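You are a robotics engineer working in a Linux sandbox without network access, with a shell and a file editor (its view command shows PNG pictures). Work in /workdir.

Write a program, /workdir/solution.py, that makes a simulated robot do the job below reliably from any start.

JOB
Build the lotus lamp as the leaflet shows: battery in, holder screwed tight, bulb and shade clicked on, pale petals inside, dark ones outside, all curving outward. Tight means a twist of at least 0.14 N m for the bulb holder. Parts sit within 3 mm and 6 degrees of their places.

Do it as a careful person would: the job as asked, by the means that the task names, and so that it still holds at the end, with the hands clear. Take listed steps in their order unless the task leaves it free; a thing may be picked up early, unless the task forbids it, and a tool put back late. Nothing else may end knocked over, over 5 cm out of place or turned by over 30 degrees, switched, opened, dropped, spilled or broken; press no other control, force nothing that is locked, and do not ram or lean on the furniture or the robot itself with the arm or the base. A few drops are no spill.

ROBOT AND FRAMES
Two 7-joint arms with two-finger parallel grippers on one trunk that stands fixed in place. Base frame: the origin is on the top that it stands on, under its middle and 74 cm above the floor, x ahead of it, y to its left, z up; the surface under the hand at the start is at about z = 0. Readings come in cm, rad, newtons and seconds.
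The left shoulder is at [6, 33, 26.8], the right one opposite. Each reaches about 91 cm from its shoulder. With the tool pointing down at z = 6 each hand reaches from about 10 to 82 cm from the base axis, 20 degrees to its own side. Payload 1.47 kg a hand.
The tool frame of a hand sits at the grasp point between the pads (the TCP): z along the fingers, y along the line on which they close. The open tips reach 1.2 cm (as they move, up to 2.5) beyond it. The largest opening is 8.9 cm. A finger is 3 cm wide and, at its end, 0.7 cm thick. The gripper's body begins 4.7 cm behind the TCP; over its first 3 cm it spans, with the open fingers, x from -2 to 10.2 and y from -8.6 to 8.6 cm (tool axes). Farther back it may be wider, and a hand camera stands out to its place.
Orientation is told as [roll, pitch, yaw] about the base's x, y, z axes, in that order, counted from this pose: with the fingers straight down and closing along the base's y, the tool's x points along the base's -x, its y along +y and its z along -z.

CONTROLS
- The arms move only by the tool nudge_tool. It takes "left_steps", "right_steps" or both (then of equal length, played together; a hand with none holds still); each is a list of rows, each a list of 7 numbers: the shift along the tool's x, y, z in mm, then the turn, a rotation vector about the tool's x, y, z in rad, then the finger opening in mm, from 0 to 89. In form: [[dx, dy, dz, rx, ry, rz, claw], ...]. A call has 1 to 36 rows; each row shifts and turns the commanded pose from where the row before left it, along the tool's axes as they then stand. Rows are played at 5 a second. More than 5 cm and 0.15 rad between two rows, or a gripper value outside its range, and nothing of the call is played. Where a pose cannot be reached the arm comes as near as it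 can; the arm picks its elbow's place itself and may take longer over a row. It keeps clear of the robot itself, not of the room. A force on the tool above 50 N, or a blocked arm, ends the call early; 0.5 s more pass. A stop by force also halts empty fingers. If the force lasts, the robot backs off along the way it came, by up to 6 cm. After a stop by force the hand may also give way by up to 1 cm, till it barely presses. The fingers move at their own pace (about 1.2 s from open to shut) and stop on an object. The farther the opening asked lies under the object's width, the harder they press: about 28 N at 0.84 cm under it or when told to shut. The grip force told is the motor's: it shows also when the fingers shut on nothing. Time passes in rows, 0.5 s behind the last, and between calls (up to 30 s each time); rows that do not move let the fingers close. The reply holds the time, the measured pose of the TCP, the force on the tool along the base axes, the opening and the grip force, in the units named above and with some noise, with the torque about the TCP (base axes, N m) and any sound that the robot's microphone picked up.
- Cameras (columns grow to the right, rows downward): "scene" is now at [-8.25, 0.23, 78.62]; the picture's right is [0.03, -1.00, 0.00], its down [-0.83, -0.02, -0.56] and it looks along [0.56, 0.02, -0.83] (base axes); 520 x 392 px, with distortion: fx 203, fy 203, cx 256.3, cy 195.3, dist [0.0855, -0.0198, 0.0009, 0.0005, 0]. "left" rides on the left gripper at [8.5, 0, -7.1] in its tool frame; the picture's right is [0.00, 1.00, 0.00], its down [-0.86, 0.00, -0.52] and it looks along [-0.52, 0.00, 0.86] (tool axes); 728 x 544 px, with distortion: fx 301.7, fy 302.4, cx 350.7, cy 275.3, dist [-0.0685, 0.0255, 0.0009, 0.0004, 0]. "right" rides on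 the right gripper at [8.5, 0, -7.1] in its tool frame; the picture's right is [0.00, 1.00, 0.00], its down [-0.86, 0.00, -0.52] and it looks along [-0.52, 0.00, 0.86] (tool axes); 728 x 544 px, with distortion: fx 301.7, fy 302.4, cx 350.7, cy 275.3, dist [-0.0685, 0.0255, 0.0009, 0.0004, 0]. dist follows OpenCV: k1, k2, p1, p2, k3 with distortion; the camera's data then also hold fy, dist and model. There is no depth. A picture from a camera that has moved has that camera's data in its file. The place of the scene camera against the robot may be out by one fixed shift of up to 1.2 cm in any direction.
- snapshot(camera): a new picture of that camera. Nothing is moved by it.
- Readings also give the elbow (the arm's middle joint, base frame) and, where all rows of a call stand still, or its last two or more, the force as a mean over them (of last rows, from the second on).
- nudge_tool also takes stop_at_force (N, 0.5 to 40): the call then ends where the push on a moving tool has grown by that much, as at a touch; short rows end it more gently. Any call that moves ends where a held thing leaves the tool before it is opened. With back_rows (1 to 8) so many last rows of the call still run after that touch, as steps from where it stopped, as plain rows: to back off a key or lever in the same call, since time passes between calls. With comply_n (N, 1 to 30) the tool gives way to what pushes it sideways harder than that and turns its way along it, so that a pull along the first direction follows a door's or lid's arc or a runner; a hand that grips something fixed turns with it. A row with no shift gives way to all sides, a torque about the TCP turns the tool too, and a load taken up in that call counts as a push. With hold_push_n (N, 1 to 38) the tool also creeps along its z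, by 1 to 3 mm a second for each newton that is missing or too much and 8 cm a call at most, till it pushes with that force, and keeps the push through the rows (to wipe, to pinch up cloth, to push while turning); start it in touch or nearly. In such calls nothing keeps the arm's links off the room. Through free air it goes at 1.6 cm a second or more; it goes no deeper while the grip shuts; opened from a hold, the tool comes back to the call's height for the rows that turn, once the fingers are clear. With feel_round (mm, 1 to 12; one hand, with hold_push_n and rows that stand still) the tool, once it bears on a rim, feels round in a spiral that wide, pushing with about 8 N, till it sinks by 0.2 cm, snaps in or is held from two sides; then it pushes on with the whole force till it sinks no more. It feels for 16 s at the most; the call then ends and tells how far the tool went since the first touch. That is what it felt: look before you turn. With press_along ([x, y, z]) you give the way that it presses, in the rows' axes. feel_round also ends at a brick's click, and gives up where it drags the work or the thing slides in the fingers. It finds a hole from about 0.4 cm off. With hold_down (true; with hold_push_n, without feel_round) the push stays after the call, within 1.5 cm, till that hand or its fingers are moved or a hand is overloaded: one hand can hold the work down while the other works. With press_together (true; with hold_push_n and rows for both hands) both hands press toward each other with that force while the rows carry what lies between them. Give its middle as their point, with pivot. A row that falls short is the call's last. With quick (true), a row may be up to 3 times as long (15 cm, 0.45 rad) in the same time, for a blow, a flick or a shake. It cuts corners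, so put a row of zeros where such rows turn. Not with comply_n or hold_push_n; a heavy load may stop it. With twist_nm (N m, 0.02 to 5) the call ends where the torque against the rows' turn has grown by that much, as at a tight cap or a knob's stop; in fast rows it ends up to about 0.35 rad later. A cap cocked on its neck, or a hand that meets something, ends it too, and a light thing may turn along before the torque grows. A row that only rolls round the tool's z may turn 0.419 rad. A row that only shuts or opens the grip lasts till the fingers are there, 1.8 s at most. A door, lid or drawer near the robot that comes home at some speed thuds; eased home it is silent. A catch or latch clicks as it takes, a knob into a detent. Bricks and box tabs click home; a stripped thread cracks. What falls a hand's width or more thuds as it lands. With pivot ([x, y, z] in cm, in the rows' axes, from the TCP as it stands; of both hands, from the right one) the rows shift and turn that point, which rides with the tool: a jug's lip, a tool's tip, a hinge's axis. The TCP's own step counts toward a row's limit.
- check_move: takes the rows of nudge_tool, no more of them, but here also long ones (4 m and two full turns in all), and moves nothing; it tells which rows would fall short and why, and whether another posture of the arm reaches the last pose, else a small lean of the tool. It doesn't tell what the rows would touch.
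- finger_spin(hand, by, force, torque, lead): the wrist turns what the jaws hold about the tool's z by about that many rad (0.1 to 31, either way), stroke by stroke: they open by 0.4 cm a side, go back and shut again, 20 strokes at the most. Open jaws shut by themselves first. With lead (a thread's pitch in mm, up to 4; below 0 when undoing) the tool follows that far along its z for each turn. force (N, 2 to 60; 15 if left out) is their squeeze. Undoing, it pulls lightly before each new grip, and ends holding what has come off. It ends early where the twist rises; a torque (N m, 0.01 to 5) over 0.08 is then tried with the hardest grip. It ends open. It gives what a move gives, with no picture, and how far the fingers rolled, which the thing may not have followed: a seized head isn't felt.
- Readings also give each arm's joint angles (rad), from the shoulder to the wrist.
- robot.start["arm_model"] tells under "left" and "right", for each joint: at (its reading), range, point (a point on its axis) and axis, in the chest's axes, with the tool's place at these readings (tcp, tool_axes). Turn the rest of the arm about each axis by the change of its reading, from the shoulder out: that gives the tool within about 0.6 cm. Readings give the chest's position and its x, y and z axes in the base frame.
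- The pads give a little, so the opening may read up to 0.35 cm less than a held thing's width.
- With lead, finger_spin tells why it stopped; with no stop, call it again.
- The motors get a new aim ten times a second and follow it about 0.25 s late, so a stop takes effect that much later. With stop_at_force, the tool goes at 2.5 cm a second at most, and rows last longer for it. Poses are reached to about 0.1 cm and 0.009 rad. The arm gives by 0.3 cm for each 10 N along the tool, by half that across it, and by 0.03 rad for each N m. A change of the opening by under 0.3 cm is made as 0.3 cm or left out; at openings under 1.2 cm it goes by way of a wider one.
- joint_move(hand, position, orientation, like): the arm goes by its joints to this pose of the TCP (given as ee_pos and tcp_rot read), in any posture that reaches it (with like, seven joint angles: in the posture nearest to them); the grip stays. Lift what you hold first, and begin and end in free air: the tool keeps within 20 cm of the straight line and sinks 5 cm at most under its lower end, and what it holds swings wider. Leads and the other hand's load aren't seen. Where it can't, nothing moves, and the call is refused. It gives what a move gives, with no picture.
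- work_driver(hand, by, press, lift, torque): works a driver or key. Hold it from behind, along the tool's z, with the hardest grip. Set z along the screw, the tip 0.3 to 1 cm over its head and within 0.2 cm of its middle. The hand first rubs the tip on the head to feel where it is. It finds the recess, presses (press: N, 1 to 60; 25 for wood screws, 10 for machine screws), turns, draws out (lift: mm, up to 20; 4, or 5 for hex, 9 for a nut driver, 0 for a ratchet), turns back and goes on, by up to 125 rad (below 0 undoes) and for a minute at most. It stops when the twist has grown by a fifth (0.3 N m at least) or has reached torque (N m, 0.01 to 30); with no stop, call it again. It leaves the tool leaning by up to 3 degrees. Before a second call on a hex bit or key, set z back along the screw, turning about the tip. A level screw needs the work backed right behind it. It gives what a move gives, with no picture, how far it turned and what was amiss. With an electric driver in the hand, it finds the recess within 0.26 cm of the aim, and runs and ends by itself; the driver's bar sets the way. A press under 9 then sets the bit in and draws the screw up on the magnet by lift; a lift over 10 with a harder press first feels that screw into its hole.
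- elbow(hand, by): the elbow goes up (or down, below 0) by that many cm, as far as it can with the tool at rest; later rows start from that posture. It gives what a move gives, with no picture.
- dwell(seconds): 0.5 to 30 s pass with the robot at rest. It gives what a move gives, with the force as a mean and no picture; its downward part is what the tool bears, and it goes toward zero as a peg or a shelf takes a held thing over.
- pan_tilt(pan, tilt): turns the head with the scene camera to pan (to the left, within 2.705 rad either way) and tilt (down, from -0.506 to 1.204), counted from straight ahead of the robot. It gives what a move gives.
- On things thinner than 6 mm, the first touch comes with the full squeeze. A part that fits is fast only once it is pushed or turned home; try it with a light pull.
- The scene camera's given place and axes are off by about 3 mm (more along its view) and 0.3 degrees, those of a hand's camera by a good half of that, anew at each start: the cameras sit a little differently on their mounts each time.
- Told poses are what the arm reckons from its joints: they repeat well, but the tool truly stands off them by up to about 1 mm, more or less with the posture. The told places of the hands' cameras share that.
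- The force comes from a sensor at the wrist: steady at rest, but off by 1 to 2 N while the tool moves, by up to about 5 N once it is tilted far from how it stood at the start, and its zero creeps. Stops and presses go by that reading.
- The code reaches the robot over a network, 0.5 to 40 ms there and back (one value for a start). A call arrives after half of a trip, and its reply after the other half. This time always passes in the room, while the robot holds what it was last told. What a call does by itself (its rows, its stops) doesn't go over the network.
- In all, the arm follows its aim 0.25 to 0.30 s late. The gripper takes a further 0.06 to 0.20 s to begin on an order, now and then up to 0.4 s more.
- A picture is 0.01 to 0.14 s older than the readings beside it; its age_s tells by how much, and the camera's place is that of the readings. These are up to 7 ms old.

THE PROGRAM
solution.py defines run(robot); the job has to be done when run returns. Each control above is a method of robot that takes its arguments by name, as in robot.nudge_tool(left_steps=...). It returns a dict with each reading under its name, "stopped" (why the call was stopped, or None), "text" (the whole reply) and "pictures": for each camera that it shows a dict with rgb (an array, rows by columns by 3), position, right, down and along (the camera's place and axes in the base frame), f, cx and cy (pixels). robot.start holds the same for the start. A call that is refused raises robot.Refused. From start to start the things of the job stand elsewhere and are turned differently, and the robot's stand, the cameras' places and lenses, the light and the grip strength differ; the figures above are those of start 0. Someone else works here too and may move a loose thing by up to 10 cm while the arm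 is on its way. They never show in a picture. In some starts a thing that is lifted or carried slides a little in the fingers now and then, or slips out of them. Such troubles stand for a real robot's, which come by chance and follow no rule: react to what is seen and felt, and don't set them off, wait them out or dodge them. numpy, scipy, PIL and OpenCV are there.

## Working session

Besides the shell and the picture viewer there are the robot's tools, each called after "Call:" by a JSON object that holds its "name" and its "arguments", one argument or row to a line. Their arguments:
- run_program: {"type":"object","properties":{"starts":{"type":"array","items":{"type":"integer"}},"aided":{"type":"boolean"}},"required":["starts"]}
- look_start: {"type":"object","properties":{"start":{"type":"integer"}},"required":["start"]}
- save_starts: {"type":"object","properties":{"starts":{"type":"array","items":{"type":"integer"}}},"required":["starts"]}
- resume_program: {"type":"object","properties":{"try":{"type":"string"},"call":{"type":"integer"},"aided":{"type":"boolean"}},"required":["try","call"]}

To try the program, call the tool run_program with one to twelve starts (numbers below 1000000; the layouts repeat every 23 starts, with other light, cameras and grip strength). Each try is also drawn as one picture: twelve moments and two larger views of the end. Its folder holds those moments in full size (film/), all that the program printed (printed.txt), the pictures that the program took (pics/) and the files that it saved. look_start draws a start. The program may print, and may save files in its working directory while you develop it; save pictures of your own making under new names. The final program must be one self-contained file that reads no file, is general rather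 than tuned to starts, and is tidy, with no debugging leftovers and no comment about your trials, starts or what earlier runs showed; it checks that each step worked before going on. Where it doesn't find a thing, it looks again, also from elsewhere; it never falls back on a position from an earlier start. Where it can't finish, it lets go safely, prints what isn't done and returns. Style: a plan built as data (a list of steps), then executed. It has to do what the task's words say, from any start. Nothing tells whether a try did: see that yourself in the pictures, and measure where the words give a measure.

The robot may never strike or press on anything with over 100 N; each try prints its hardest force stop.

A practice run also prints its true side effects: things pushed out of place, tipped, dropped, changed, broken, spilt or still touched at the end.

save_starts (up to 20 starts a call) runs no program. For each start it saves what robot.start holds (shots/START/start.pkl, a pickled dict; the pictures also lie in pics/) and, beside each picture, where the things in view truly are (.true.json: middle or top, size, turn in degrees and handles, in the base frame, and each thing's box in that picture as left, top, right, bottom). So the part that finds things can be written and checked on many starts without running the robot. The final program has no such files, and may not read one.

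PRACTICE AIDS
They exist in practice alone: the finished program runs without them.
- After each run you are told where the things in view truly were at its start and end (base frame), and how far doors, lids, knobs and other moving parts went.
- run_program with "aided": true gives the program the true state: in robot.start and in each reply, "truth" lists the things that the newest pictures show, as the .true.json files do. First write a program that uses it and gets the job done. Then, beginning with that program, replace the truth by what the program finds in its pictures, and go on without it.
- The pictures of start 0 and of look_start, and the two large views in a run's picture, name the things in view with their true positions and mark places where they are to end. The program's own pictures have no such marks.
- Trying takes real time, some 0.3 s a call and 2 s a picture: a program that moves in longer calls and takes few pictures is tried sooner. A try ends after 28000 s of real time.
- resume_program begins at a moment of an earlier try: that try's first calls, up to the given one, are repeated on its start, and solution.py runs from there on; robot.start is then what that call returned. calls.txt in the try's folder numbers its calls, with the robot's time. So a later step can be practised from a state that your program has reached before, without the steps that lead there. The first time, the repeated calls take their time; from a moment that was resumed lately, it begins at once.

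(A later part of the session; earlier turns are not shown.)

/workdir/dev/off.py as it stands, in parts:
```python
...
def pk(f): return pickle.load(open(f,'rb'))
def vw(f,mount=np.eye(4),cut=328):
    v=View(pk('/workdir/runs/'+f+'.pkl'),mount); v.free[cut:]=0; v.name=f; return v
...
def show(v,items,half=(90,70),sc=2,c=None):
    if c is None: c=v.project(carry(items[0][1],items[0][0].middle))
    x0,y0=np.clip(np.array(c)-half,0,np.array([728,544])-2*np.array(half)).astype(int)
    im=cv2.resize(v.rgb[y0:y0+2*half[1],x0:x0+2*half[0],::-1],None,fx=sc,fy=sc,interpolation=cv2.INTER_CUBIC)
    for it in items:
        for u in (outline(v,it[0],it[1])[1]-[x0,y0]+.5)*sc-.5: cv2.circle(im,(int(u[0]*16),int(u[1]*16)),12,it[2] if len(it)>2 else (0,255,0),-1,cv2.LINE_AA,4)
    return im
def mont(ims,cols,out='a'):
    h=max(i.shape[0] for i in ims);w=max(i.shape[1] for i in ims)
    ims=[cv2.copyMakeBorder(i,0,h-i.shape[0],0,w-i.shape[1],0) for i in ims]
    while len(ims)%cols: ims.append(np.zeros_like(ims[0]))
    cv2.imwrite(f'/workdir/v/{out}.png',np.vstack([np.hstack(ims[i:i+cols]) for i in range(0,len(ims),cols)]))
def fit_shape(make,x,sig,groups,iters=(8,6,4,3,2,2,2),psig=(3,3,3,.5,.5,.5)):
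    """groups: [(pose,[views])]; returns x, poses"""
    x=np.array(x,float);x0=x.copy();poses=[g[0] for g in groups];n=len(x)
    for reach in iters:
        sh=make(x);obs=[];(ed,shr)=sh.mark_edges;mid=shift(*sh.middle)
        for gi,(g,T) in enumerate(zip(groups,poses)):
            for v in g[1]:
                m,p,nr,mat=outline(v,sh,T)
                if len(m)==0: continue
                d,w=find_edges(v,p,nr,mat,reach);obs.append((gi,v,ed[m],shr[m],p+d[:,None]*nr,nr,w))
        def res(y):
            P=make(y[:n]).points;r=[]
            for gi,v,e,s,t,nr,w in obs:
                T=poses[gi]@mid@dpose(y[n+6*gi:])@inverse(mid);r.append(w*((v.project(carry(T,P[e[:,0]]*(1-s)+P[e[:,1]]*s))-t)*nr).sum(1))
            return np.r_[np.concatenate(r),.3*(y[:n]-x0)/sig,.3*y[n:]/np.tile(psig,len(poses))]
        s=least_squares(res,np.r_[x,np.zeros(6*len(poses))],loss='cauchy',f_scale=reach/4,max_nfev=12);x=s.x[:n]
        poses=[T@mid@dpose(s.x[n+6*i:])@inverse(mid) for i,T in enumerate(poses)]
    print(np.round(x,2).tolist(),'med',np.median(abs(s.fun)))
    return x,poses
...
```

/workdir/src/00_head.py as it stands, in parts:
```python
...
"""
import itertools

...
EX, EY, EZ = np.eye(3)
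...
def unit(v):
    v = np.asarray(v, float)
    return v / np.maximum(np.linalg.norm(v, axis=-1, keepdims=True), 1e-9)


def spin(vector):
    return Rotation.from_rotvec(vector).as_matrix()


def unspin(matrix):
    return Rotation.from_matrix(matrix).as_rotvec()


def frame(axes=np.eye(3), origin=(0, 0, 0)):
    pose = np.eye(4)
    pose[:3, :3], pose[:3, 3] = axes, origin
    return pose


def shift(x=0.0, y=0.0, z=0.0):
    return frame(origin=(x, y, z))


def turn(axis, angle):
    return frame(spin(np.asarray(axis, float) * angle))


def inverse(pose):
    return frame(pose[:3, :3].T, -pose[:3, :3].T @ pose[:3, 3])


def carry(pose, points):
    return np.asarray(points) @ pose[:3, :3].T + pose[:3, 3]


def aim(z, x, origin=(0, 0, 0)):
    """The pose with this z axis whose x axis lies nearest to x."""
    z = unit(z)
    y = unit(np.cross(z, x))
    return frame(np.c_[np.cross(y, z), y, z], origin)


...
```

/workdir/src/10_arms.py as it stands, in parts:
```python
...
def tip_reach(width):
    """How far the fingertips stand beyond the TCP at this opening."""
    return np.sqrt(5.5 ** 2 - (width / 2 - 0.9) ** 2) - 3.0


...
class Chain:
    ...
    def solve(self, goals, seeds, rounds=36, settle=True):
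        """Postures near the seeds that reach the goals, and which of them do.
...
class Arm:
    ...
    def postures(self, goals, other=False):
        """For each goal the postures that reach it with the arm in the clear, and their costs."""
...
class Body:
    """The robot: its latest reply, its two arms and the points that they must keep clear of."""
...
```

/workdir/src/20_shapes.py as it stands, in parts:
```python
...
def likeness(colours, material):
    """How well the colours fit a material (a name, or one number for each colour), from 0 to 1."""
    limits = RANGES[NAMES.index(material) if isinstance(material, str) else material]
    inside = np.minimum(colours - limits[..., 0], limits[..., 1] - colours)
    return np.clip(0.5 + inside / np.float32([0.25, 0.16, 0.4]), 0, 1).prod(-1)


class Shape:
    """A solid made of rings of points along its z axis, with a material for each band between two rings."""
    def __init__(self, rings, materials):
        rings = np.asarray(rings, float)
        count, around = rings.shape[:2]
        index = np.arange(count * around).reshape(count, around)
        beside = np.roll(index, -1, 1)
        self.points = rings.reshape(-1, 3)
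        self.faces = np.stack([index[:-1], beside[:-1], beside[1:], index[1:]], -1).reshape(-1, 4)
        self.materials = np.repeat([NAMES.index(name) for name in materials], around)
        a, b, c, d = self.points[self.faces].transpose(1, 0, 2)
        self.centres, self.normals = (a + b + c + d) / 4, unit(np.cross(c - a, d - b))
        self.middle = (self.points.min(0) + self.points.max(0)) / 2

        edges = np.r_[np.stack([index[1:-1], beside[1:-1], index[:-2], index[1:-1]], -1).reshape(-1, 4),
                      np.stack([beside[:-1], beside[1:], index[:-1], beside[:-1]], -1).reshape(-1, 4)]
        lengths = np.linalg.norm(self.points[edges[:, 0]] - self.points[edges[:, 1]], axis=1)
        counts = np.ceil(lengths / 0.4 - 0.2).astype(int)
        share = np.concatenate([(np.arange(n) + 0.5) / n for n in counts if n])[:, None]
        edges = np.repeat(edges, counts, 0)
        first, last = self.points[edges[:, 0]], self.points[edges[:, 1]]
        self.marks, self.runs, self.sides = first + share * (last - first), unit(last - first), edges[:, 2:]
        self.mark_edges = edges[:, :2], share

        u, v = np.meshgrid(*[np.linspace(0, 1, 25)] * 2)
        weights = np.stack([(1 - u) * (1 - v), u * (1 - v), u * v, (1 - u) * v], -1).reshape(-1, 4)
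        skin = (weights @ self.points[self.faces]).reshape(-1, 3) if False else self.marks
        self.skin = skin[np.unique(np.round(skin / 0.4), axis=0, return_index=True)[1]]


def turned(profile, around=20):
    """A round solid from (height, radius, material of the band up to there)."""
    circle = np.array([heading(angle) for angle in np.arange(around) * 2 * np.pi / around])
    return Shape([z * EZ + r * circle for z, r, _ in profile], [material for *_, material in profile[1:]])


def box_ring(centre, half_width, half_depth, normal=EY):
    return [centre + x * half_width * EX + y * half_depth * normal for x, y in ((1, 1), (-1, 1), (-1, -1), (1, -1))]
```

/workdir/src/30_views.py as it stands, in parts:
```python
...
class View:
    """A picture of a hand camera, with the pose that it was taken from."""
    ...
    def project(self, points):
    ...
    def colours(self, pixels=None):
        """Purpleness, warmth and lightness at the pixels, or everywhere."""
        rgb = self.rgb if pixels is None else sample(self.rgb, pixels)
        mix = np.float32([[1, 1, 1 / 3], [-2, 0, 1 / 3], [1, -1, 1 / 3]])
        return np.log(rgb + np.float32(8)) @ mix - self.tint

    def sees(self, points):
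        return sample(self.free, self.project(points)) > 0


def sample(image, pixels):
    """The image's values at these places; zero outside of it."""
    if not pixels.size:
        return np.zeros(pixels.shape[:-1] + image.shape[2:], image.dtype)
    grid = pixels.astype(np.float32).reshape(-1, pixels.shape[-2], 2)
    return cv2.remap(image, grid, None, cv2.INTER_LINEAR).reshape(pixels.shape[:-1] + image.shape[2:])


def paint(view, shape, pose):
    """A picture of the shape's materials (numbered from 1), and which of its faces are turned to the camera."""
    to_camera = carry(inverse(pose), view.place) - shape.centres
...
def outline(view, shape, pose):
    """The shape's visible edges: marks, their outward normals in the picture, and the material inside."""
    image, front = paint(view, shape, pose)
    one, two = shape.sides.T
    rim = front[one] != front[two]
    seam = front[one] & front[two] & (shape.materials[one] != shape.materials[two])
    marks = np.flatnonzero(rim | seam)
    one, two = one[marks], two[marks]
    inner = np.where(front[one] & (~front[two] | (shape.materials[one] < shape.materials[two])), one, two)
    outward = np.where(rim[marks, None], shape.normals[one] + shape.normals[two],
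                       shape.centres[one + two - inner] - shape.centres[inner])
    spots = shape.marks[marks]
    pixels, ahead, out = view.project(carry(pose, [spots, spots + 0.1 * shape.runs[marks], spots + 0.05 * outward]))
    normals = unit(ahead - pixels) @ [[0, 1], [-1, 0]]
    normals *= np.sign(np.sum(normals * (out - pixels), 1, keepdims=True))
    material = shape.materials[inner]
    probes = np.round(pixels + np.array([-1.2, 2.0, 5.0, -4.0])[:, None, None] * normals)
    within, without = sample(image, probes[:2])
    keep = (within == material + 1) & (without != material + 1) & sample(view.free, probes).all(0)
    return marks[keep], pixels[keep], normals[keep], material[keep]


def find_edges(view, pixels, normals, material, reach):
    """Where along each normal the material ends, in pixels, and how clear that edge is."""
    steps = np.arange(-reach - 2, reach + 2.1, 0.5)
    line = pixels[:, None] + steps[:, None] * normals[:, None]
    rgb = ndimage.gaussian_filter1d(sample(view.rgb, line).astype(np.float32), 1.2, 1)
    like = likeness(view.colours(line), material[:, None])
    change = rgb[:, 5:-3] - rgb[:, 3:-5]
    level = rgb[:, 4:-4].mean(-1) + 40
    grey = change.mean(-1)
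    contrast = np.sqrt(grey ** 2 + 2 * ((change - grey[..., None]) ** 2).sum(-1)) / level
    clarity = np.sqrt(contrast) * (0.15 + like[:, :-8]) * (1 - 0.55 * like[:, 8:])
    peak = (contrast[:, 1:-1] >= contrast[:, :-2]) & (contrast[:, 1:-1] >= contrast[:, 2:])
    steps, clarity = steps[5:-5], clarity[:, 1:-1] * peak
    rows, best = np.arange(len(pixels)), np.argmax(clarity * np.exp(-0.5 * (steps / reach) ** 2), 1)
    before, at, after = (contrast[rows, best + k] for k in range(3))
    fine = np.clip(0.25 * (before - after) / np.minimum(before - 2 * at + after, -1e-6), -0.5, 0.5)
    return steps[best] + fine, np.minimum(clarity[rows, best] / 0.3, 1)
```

View /workdir/v/a.png

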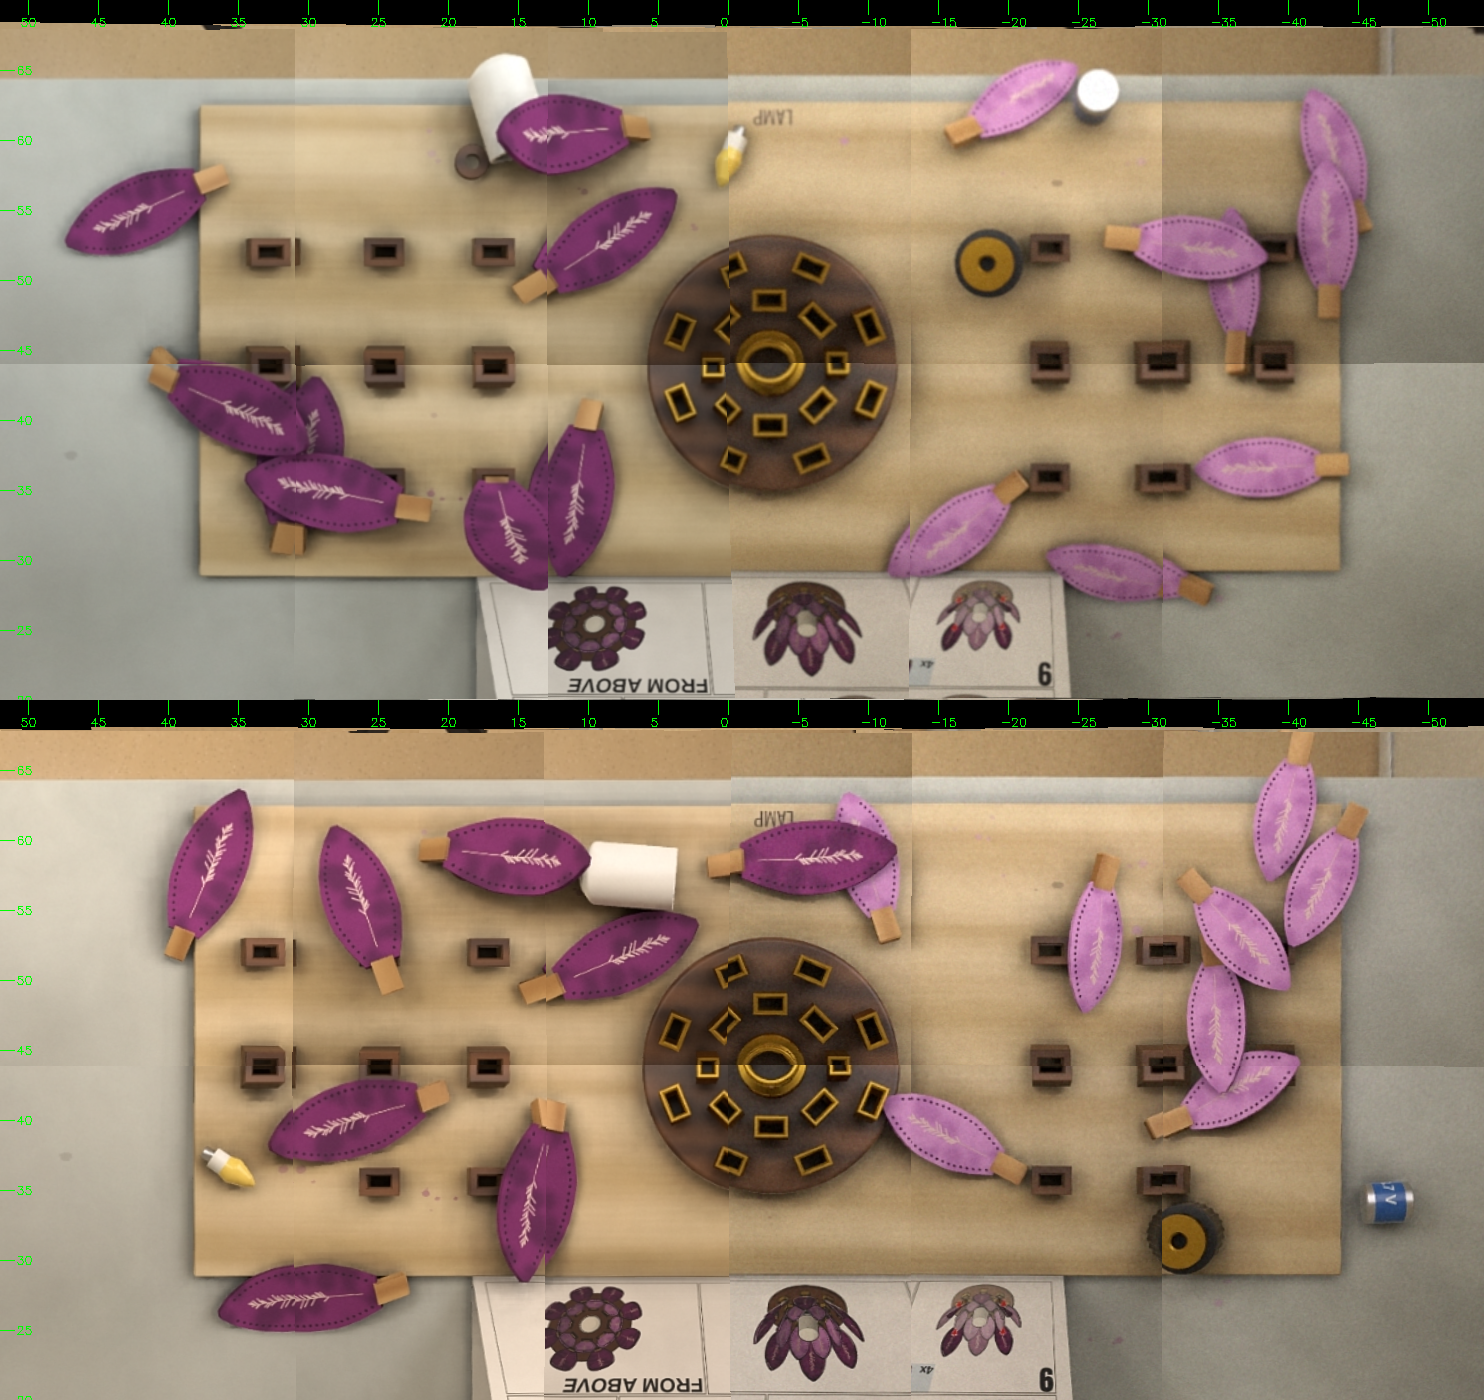

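```bash
cd /workdir && python - <<'E'
s=open('src/20_shapes.py').read()
a=s.index("        u, v = np.meshgrid");b=s.index("def turned")
s=s[:a]+'''        spans = np.linalg.norm(b - a, axis=1) + np.linalg.norm(c - d, axis=1)
        skin = [self.marks] + [np.linspace(a[i] + s * (d[i] - a[i]), b[i] + s * (c[i] - b[i]), int(spans[i]) + 2)
                               for i in np.flatnonzero(spans > 1.6) for s in (0.25, 0.75)]
        skin = np.concatenate(skin)
        self.skin = skin[np.unique(np.round(skin / 0.4), axis=0, return_index=True)[1]]


'''+s[b:]
s=s.replace("counts = np.ceil(lengths / 0.4 - 0.2).astype(int)","counts = np.ceil(lengths / 0.35 - 0.05).astype(int)")
s+='''class Petal(Shape):
    """A petal: z runs from the end of its tab toward the tip, x across, and the blade bends toward y."""

    TAB = 2.45
    STATIONS = np.array([0, 0.04, 0.1, 0.2, 0.3, 0.4, 0.5, 0.6, 0.7, 0.8, 0.88, 0.95, 1])
    WIDTHS = np.array([0.5, 0.58, 0.71, 0.86, 0.98, 1, 0.99, 0.93, 0.83, 0.67, 0.49, 0.27, 0.1])

    def __init__(self, material, rise, bend, half_width):
        self.material, self.rise, self.half_width = material, rise, half_width
        self.bend = np.polynomial.Polynomial(bend)
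        rings = [box_ring(0 * EZ, 0, 0), box_ring(0 * EZ, 0.8, 0.4), box_ring(self.TAB * EZ, 0.8, 0.4)]
        for share, width in zip(self.STATIONS, self.WIDTHS):
            section = self.section(share)
            rings.append(box_ring(section[:3, 3], width * half_width, 0.185, section[:3, 1]))
        super().__init__(rings + [box_ring(section[:3, 3], 0, 0)], ['tab'] * 3 + [material] * len(self.STATIONS))

    def section(self, share):
        """The frame on the blade's midline, at this share of the way from its root to its tip."""
        return aim((0, self.bend.deriv()(share), self.rise), EX, (0, self.bend(share), self.TAB + share * self.rise))


PALE = Petal('pale', 9.03, (0.08, 3.55, -0.47, -0.76), 2.0)
DARK = Petal('dark', 10.05, (0.08, 5.85, -0.27, -1.41), 2.53)
BATTERY = turned([(0, 0, None), (0, 1.52, 'steel'), (0.6, 1.52, 'steel'), (2.8, 1.52, 'blue'), (3.4, 1.52, 'steel'),
                  (3.4, 0, 'steel')])
HOLDER = turned([(0, 0, None), (0, 2.42, 'black'), (3.2, 2.42, 'black'), (3.2, 1.76, 'black'), (4, 1.76, 'brass'),
                 (4, 0.55, 'brass'), (4, 0, 'black')])
BULB = turned([(0, 0, None), (0, 0.42, 'steel'), (0.75, 0.42, 'steel'), (0.75, 0.82, 'white'), (1.85, 0.82, 'white'),
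               (2.35, 1, 'flame'), (2.85, 0.98, 'flame'), (3.65, 0.69, 'flame'), (4.6, 0.14, 'flame'), (4.6, 0, 'flame')], 14)
SHADE = turned([(0, 0, None), (0, 2.25, 'white'), (5.87, 2.25, 'white'), (6.63, 1.4, 'white'), (6.63, 0, 'white')], 24)


def hand_boxes(width):
    """Boxes (low corner, high corner) round the fingers, the gripper's body and the camera, in the tool frame."""
    tip, half = tip_reach(width), width / 2
    finger = np.array([[(-1.5, 0, -4), (1.5, 0.7, 0)], [(-0.9, 0.7, -4), (0.9, 1.25, -0.8)],
                       [(-1.5, 0.2, -6.3), (1.5, 1.9, -4)], [(-1.2, 1.9, -7.5), (1.2, 3.3, -4.7)],
                       [(-1.2, 3.3, -9), (1.2, 5, -5.6)]]) + (0, half, tip)
    body = [[(-2.6, -5.6, -7.7), (2.6, 5.6, -4.7)], [(-4, -5.6, -16), (4, 5.6, -7.2)], [(5.5, -2.4, -11), (10.4, 2.4, -5.6)]]
    return np.r_[finger, np.sort(finger * (1, -1, 1), 1), body]


def box_gaps(boxes, points):
    """Each point's distance from the nearest box; below zero inside."""
    over = np.maximum(boxes[:, 0] - points[..., None, :], points[..., None, :] - boxes[:, 1])
    return (np.linalg.norm(np.maximum(over, 0), axis=-1) + np.minimum(over.max(-1), 0)).min(-1)


def box_corners(boxes):
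    return np.stack([boxes[:, pick, (0, 1, 2)] for pick in itertools.product((0, 1), repeat=3)], 1)


'''
open('src/20_shapes.py','w').write(s)
s=open('src/30_views.py').read()
s=s.replace('''    def sees(self, points):
        return sample(self.free, self.project(points)) > 0
''','''    def sees(self, points):
        return sample(self.free, self.project(points)) > 0

    def hide(self, boxes, pose):
        """Leaves out what lies behind these boxes."""
        for corners in self.project(carry(pose, box_corners(boxes))):
            cv2.fillConvexPoly(self.free, cv2.convexHull(corners.astype(np.int32)), 0)

    def within(self, pose):
        """The same picture, placed in the frame of this pose."""
        view = copy.copy(self)
        view.pose = inverse(pose) @ self.pose
        return view
''')
s+='''def twist(change):
    return frame(spin(change[3:]), change[:3])


NUDGES = np.array([twist(0.01 * row) for row in np.eye(7, 6, -1)])


def refine(shape, pose, views, reaches=(7, 5, 3, 2, 2), play=(1.5, 0.4), edges=outline):
    """Moves the shape until its outline lies on the edges in the views.

    play is how far its place and its turn may be off. Returns the pose and the share of the outline that was found.
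    """
    centre = shift(*shape.middle)
    stiffness = 1 / np.repeat(play, 6 // len(play)) ** 2
    total, support = np.zeros(6), 0.0
    for reach in reaches:
        slopes, offsets, clarities = [], [], []
        for view in views:
            spots, pixels, normals, material = edges(view, shape, pose)
            if len(spots):
                moved = pose @ centre @ NUDGES @ inverse(centre)
                moved = view.project(spots @ moved[:, :3, :3].transpose(0, 2, 1) + moved[:, None, :3, 3])
                offset, clarity = find_edges(view, pixels, normals, material, reach)
                slopes.append(100 * np.sum((moved[1:] - moved[0]) * normals, -1).T)
                offsets.append(offset)
                clarities.append(clarity)
        if sum(map(len, offsets)) < 15:
            return pose, 0.0
        slope, offset, clarity = map(np.concatenate, (slopes, offsets, clarities))
        change = np.zeros(6)
        for scale in np.geomspace(reach, reach / 3.5, 5):
            weight = 0.3 * clarity ** 2 / (1 + ((offset - slope @ change) / scale) ** 2) ** 2
            change = np.linalg.solve((slope.T * weight) @ slope + np.diag(stiffness),
                                     slope.T @ (weight * offset) - stiffness * total)
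        pose, total = pose @ centre @ twist(change) @ inverse(centre), total + change
        support = np.mean(clarity / (1 + (offset - slope @ change) ** 2))
    return pose, float(support)


'''
s=s.replace("return marks[keep], pixels[keep]","return spots[keep], pixels[keep]").replace("the shape's visible edges: marks","x").replace('The shape\'s visible edges: marks, their outward normals in the picture,','The shape\'s visible edges: points, their pixels, their outward normals in the picture,')
open('src/30_views.py','w').write(s)
s=open('src/00_head.py').read()
s=s.replace("import itertools","import copy\nimport itertools")
open('src/00_head.py','w').write(s)
s=open('dev/off.py').read()
s=s.replace("                if len(m)==0: continue\n","                if len(m)==0: continue\n                m=cKDTree(sh.marks).query(m)[1]\n")
open('dev/off.py','w').write(s)
E
cat > src/35_base.py <<'E'
# ---------------------------------------------------------------------------- the lamp's base

SOCKET_TOP, CUP_TOP, BOARD_TOP = 4.62, 5.12, 0.82
SOCKETS = {PALE: [turn(EZ, (k - 2) * np.pi / 4) @ shift(0, 4.62, SOCKET_TOP) for k in range(8)],
           DARK: [turn(EZ, (k - 1.5) * np.pi / 4) @ shift(0, 7.45, SOCKET_TOP) for k in range(8)]}
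STANDS = [shift(x, side * y, 3.3) @ turn(EZ, np.pi / 2)
          for side in (-1, 1) for x in (-8, 0, 8) for y in (20, 28, 36) if (x, y) != (-8, 36)]


class Rims:
    """The bright rims of the sockets, in the frame of the lamp's base: origin under its middle, x as the robot's."""

    def __init__(self):
        spots, outward = [], []
        for (width, depth), sink, sign in (((2.3, 1.48), 0, 1), ((1.64, 0.84), 0.15, -1)):
            for side in (-1, 1):
                spots += [(s * width / 2, side * depth / 2, -sink) for s in (-0.7, -0.25, 0.25, 0.7)]
                spots += [(side * width / 2, s * depth / 2, -sink) for s in (-0.4, 0.4)]
                outward += [sign * side * EY] * 4 + [sign * side * EX] * 2
        sockets = SOCKETS[PALE] + SOCKETS[DARK]
        self.spots = np.concatenate([carry(socket, spots) for socket in sockets])
        self.outward = np.concatenate([outward @ socket[:3, :3].T for socket in sockets])
        self.middle = SOCKET_TOP * EZ

    def edges(self, view, _, pose):
        pixels, ahead, out = view.project(carry(pose, [self.spots, self.spots + 0.1 * np.cross(self.outward, EZ),
                                                       self.spots + 0.05 * self.outward]))
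        normals = unit(ahead - pixels) @ [[0, 1], [-1, 0]]
        normals *= np.sign(np.sum(normals * (out - pixels), 1, keepdims=True))
        keep = (sample(view.free, pixels) > 0) & (view.colours(pixels)[:, 0] < 0.2)
        return self.spots[keep], pixels[keep], normals[keep], None


RIMS = Rims()


E
python - <<'E'
s=open('/workdir/src/30_views.py').read()
s=s.replace('''    """Where along each normal the material ends, in pixels, and how clear that edge is."""''','''    """Where along each normal the material ends, in pixels, and how clear that edge is.

    With no material it looks for the end of a yellow gleam.
    """''')
s=s.replace('''    like = likeness(view.colours(line), material[:, None])
    change = rgb[:, 5:-3] - rgb[:, 3:-5]
    level = rgb[:, 4:-4].mean(-1) + 40
    grey = change.mean(-1)
    contrast = np.sqrt(grey ** 2 + 2 * ((change - grey[..., None]) ** 2).sum(-1)) / level
    clarity = np.sqrt(contrast) * (0.15 + like[:, :-8]) * (1 - 0.55 * like[:, 8:])
''','''    change = (rgb[:, 3:-5] - rgb[:, 5:-3]) / (rgb[:, 4:-4].mean(-1, keepdims=True) + 40)
    if material is None:
        contrast = np.maximum(change @ np.float32([0.5, 0.5, -0.5]), 0)
        clarity = np.sqrt(contrast)
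    else:
        grey, like = change.mean(-1), likeness(view.colours(line), material[:, None])
        contrast = np.sqrt(grey ** 2 + 2 * ((change - grey[..., None]) ** 2).sum(-1))
        clarity = np.sqrt(contrast) * (0.15 + like[:, :-8]) * (1 - 0.55 * like[:, 8:])
''')
open('/workdir/src/30_views.py','w').write(s)
E
cd dev; cat > t_base.py <<'E'
from off import *
def find_base(v):
    res=3;X,Y=np.meshgrid(np.arange(20,70,1/res),np.arange(-30,30,1/res),indexing='ij');uv=v.project(np.stack([X,Y,X*0+SOCKET_TOP],-1))
    m=likeness(v.colours(uv),'brass')*np.clip(v.colours(uv)[...,2]-3.3,0,1.5);best=(-1,)
    for a in np.radians(np.arange(-20,23,5)):
        t=np.zeros((61,61),np.float32);p=np.round(carry(turn(EZ,a),RIMS.spots)[:,:2]*res+30).astype(int);t[p[:,0],p[:,1]]=1
        r=cv2.matchTemplate(m,cv2.GaussianBlur(t,(0,0),.7),cv2.TM_CCOEFF);i=np.unravel_index(r.argmax(),r.shape)
        if r.max()>best[0]:best=(r.max(),shift(X[i[0]+30,0],Y[0,i[1]+30])@turn(EZ,a))
    return best
for s in range(23):
    d=pk(f'../shots/{s}/start.pkl');vs=[View(d['pictures'][c]) for c in('left','right')]
    for v in vs:v.free[328:]=0
    sc,T=find_base(vs[0]);T2,sup=refine(RIMS,T,vs,(4,3,2,1.5,1.5),(1,1,1,.001,.001,.1),RIMS.edges)
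    print(s,round(sc),T[:3,3],T2[:3,3],np.degrees(unspin(T2[:3,:3])),round(sup,2),d['chest position'])
E
python t_base.py
```

```text
0 161 [43.67 -3.    0.  ] [43.84 -2.97 -0.14] [0.   0.   0.15] 0.59 [0.01, 0.0, 26.79]
1 180 [43.67  1.67  0.  ] [43.71  1.7  -0.27] [-0.    0.    0.02] 0.33 [0.0, -0.01, 26.8]
2 142 [43.67 -3.33  0.  ] [43.83 -3.47  0.01] [-0.   -0.   -0.08] 0.49 [-0.0, 0.01, 26.81]
3 74 [44.33  2.    0.  ] [44.33  1.77 -0.04] [ 0.   -0.    0.12] 0.5 [-0.0, 0.0, 26.8]
4 90 [43.67  2.    0.  ] [43.76  2.15  0.41] [-0.   0.  -0.2] 0.61 [0.02, -0.02, 26.79]
5 128 [44.   -3.33  0.  ] [43.99 -3.2  -0.09] [ 0.   -0.   -0.11] 0.68 [0.01, -0.0, 26.8]
6 109 [44.  2.  0.] [43.98  1.89  0.19] [-0.   -0.   -0.16] 0.63 [-0.01, -0.01, 26.8]
7 145 [44.   -2.67  0.  ] [44.04 -2.92 -0.27] [-0.   -0.    0.15] 0.69 [-0.01, -0.0, 26.79]
8 135 [44.  2.  0.] [43.97  2.04 -0.08] [ 0.    0.   -0.01] 0.54 [-0.01, 0.0, 26.8]
9 171 [43.67  2.    0.  ] [43.92  1.83  0.12] [-0.    0.    0.08] 0.48 [0.0, -0.03, 26.79]
10 131 [44.    2.33  0.  ] [43.91  2.15 -0.13] [0.   0.   0.14] 0.58 [0.0, 0.01, 26.79]
11 72 [44.  2.  0.] [44.04  1.94  0.01] [-0.   -0.   -0.05] 0.67 [0.01, 0.01, 26.79]
12 160 [43.67  2.    0.  ] [43.95  1.97  0.3 ] [-0.   -0.   -0.08] 0.54 [-0.01, 0.0, 26.8]
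13 66 [43.67  2.    0.  ] [43.79  1.87  0.02] [ 0.    0.   -0.01] 0.66 [-0.0, -0.0, 26.82]
14 154 [44.  2.  0.] [44.2   2.   -0.12] [0.   0.   0.19] 0.52 [0.0, 0.01, 26.81]
15 141 [44.  2.  0.] [43.86  1.93  0.1 ] [ 0.   -0.    0.09] 0.42 [-0.01, -0.01, 26.78]
16 161 [43.67  1.67  0.  ] [43.93  1.8   0.18] [-0.   -0.    0.17] 0.4 [-0.0, -0.0, 26.81]
17 78 [44.  2.  0.] [44.02  1.91 -0.06] [ 0.   -0.   -0.13] 0.71 [-0.01, -0.01, 26.79]
18 81 [44.  2.  0.] [44.02  1.8   0.03] [-0.   0.   0.3] 0.59 [-0.01, 0.01, 26.81]
19 99 [43.67 -3.    0.  ] [43.9  -3.07 -0.15] [-0.   -0.    0.11] 0.68 [0.02, -0.0, 26.8]
20 154 [43.67 -3.    0.  ] [43.9  -3.13 -0.23] [-0.    0.   -0.21] 0.64 [0.01, 0.0, 26.8]
21 134 [44.  2.  0.] [43.99  2.11 -0.04] [0.   0.   0.19] 0.66 [0.0, 0.01, 26.81]
22 111 [43.33  2.    0.  ] [43.61  1.85 -0.12] [-0.    0.    0.05] 0.47 [0.0, -0.02, 26.81]
```

```bash
cd /workdir/dev
cat > m_fix.py <<'E'
from off import *
vs=[vw(f'005_start0/base{i}') for i in range(5)]+[vw(f'004_start0/base{i}') for i in range(2)]
T,s=refine(RIMS,shift(43.97,-3.09),vs,(4,3,2,1.5),(1,1,1,.001,.001,.1),RIMS.edges);print(T[:3,3],s)
mk=lambda x:turned([(.82,0,0),(.82,x[0],'brown'),(x[1],x[0],'brown'),(x[3],x[2],'brown'),(x[3],0,'brown')],48)
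x,(P,)=fit_shape(mk,[9.3,1.8,8.9,2.3],[.5,.5,.5,.5],[(shift(*T[:2,3]),vs)],(10,8,6,4,3,2),psig=(.01,.01,.001,.001,.001,.001))
ims=[show(v,[(mk(x),P)],(200,130),1.2) for v in (vs[2],vs[4],vs[5])]
mk=lambda x:Shape([box_ring(.82*EZ,0,0),box_ring(.82*EZ,x[0],x[1]),box_ring(x[2]*EZ,x[0],x[1]),box_ring(x[2]*EZ,0,0)],['brown']*3)
vs=[vw(f'006_start19/s{i}') for i in range(12)]
T,s=refine(RIMS,shift(43.97,-3.09),vs[1:4],(4,3,2,1.5),(1,1,1,.001,.001,.1),RIMS.edges);print(T[:3,3],s)
x,Ps=fit_shape(mk,[.95,1.4,3.3],[.5,.5,.5],[(T@shift(a,b,-T[2,3]),vs[:6]) for a,b in((0,-20),(8,-20),(-8,-20))],(6,4,3,2),psig=(.5,.5,.001,.001,.001,.001));print([(inverse(T)@P)[:3,3] for P in Ps])
ims+=[show(v,[(mk(x),P) for P in Ps],(200,130),1.2) for v in (vs[1],vs[2],vs[0])]
mont(ims,3)
E
python m_fix.py
```

```text
[43.97 -3.02  0.06] 0.4639699576058319
[9.25, 2.38, 8.9, 2.3] med 0.12677045965820982
[43.97 -3.09  0.04] 0.7201810064983816
[1.02, 1.38, 2.79] med 0.458612108393611
[array([ -0.05, -19.99,  -0.04]), array([  8.19, -19.97,  -0.04]), array([ -8.23, -20.  ,  -0.04])]
```

View /workdir/v/a.png

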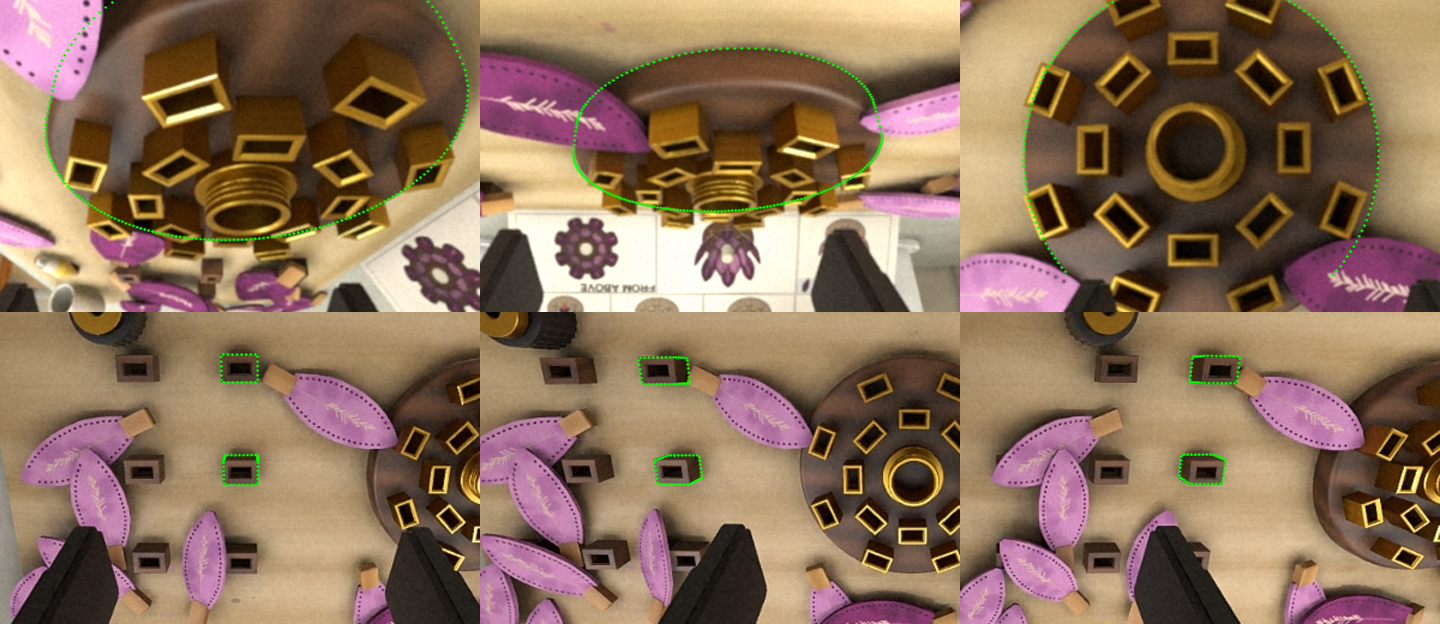

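```bash
cd /workdir/dev && cat > t_reach.py <<'E'
from off import *
class Rb: pass
rb=Rb();rb.start=pk('../shots/0/start.pkl');b=Body(rb);b.obstacles=cKDTree([[0,0,-100.]])
for by in(-3,2):
  for sh in(PALE,DARK):
    a,c=sh.section(0.66)[:3,3],sh.section(1)[:3,3];G=aim(a-c,EX,a)@shift(z=-2.45)
    for arm in b.arms.values():
        o=[]
        for S in SOCKETS[sh]:
            P=shift(44,by)@S@shift(z=-2.1);best=[]
            for lean in (0,.35,-.35):
              g=[P@G@turn(EY,lean)@turn(EZ,f) for f in(0,np.pi)]
              q,cost=arm.postures([shift(z=9)@x for x in g]+g);cost=cost.min(1);best.append(np.maximum(cost[:2],cost[2:]).min())
            o.append(f'{best[0]:.1f}/{min(best[1:]):.1f}')
        print(by,sh.material,arm.name,o)
E
python t_reach.py
```

```text
-3 pale left ['0.0/0.1', '0.0/0.0', '0.0/0.0', '0.0/0.0', '0.0/0.0', '0.0/0.0', '0.0/0.1', '0.1/0.1']
-3 pale right ['0.0/0.1', '0.0/0.1', '0.0/0.1', '0.0/0.0', '0.0/0.0', '0.0/0.0', '0.0/0.0', '0.0/0.0']
-3 dark left ['0.1/0.1', '0.0/0.0', '0.0/0.0', '0.0/0.0', '0.0/0.0', '0.0/0.1', 'inf/0.1', 'inf/0.1']
-3 dark right ['0.1/0.1', '0.1/0.1', '0.0/0.1', '0.0/0.0', '0.0/0.1', '0.0/0.0', '0.0/0.0', '0.0/0.1']
2 pale left ['0.0/0.1', '0.0/0.0', '0.0/0.0', '0.0/0.0', '0.0/0.0', '0.0/0.0', '0.0/0.1', '0.0/0.1']
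2 pale right ['0.0/0.1', '0.1/0.1', '0.0/0.1', '0.0/0.0', '0.0/0.0', '0.0/0.0', '0.0/0.0', '0.0/0.0']
2 dark left ['0.0/0.1', '0.0/0.0', '0.0/0.0', '0.0/0.1', '0.0/0.0', '0.0/0.1', '0.1/0.1', '0.1/0.1']
2 dark right ['2.0/0.1', '0.9/0.1', '0.0/0.1', '0.0/0.0', '0.0/0.0', '0.0/0.0', '0.0/0.0', '0.1/0.1']
```

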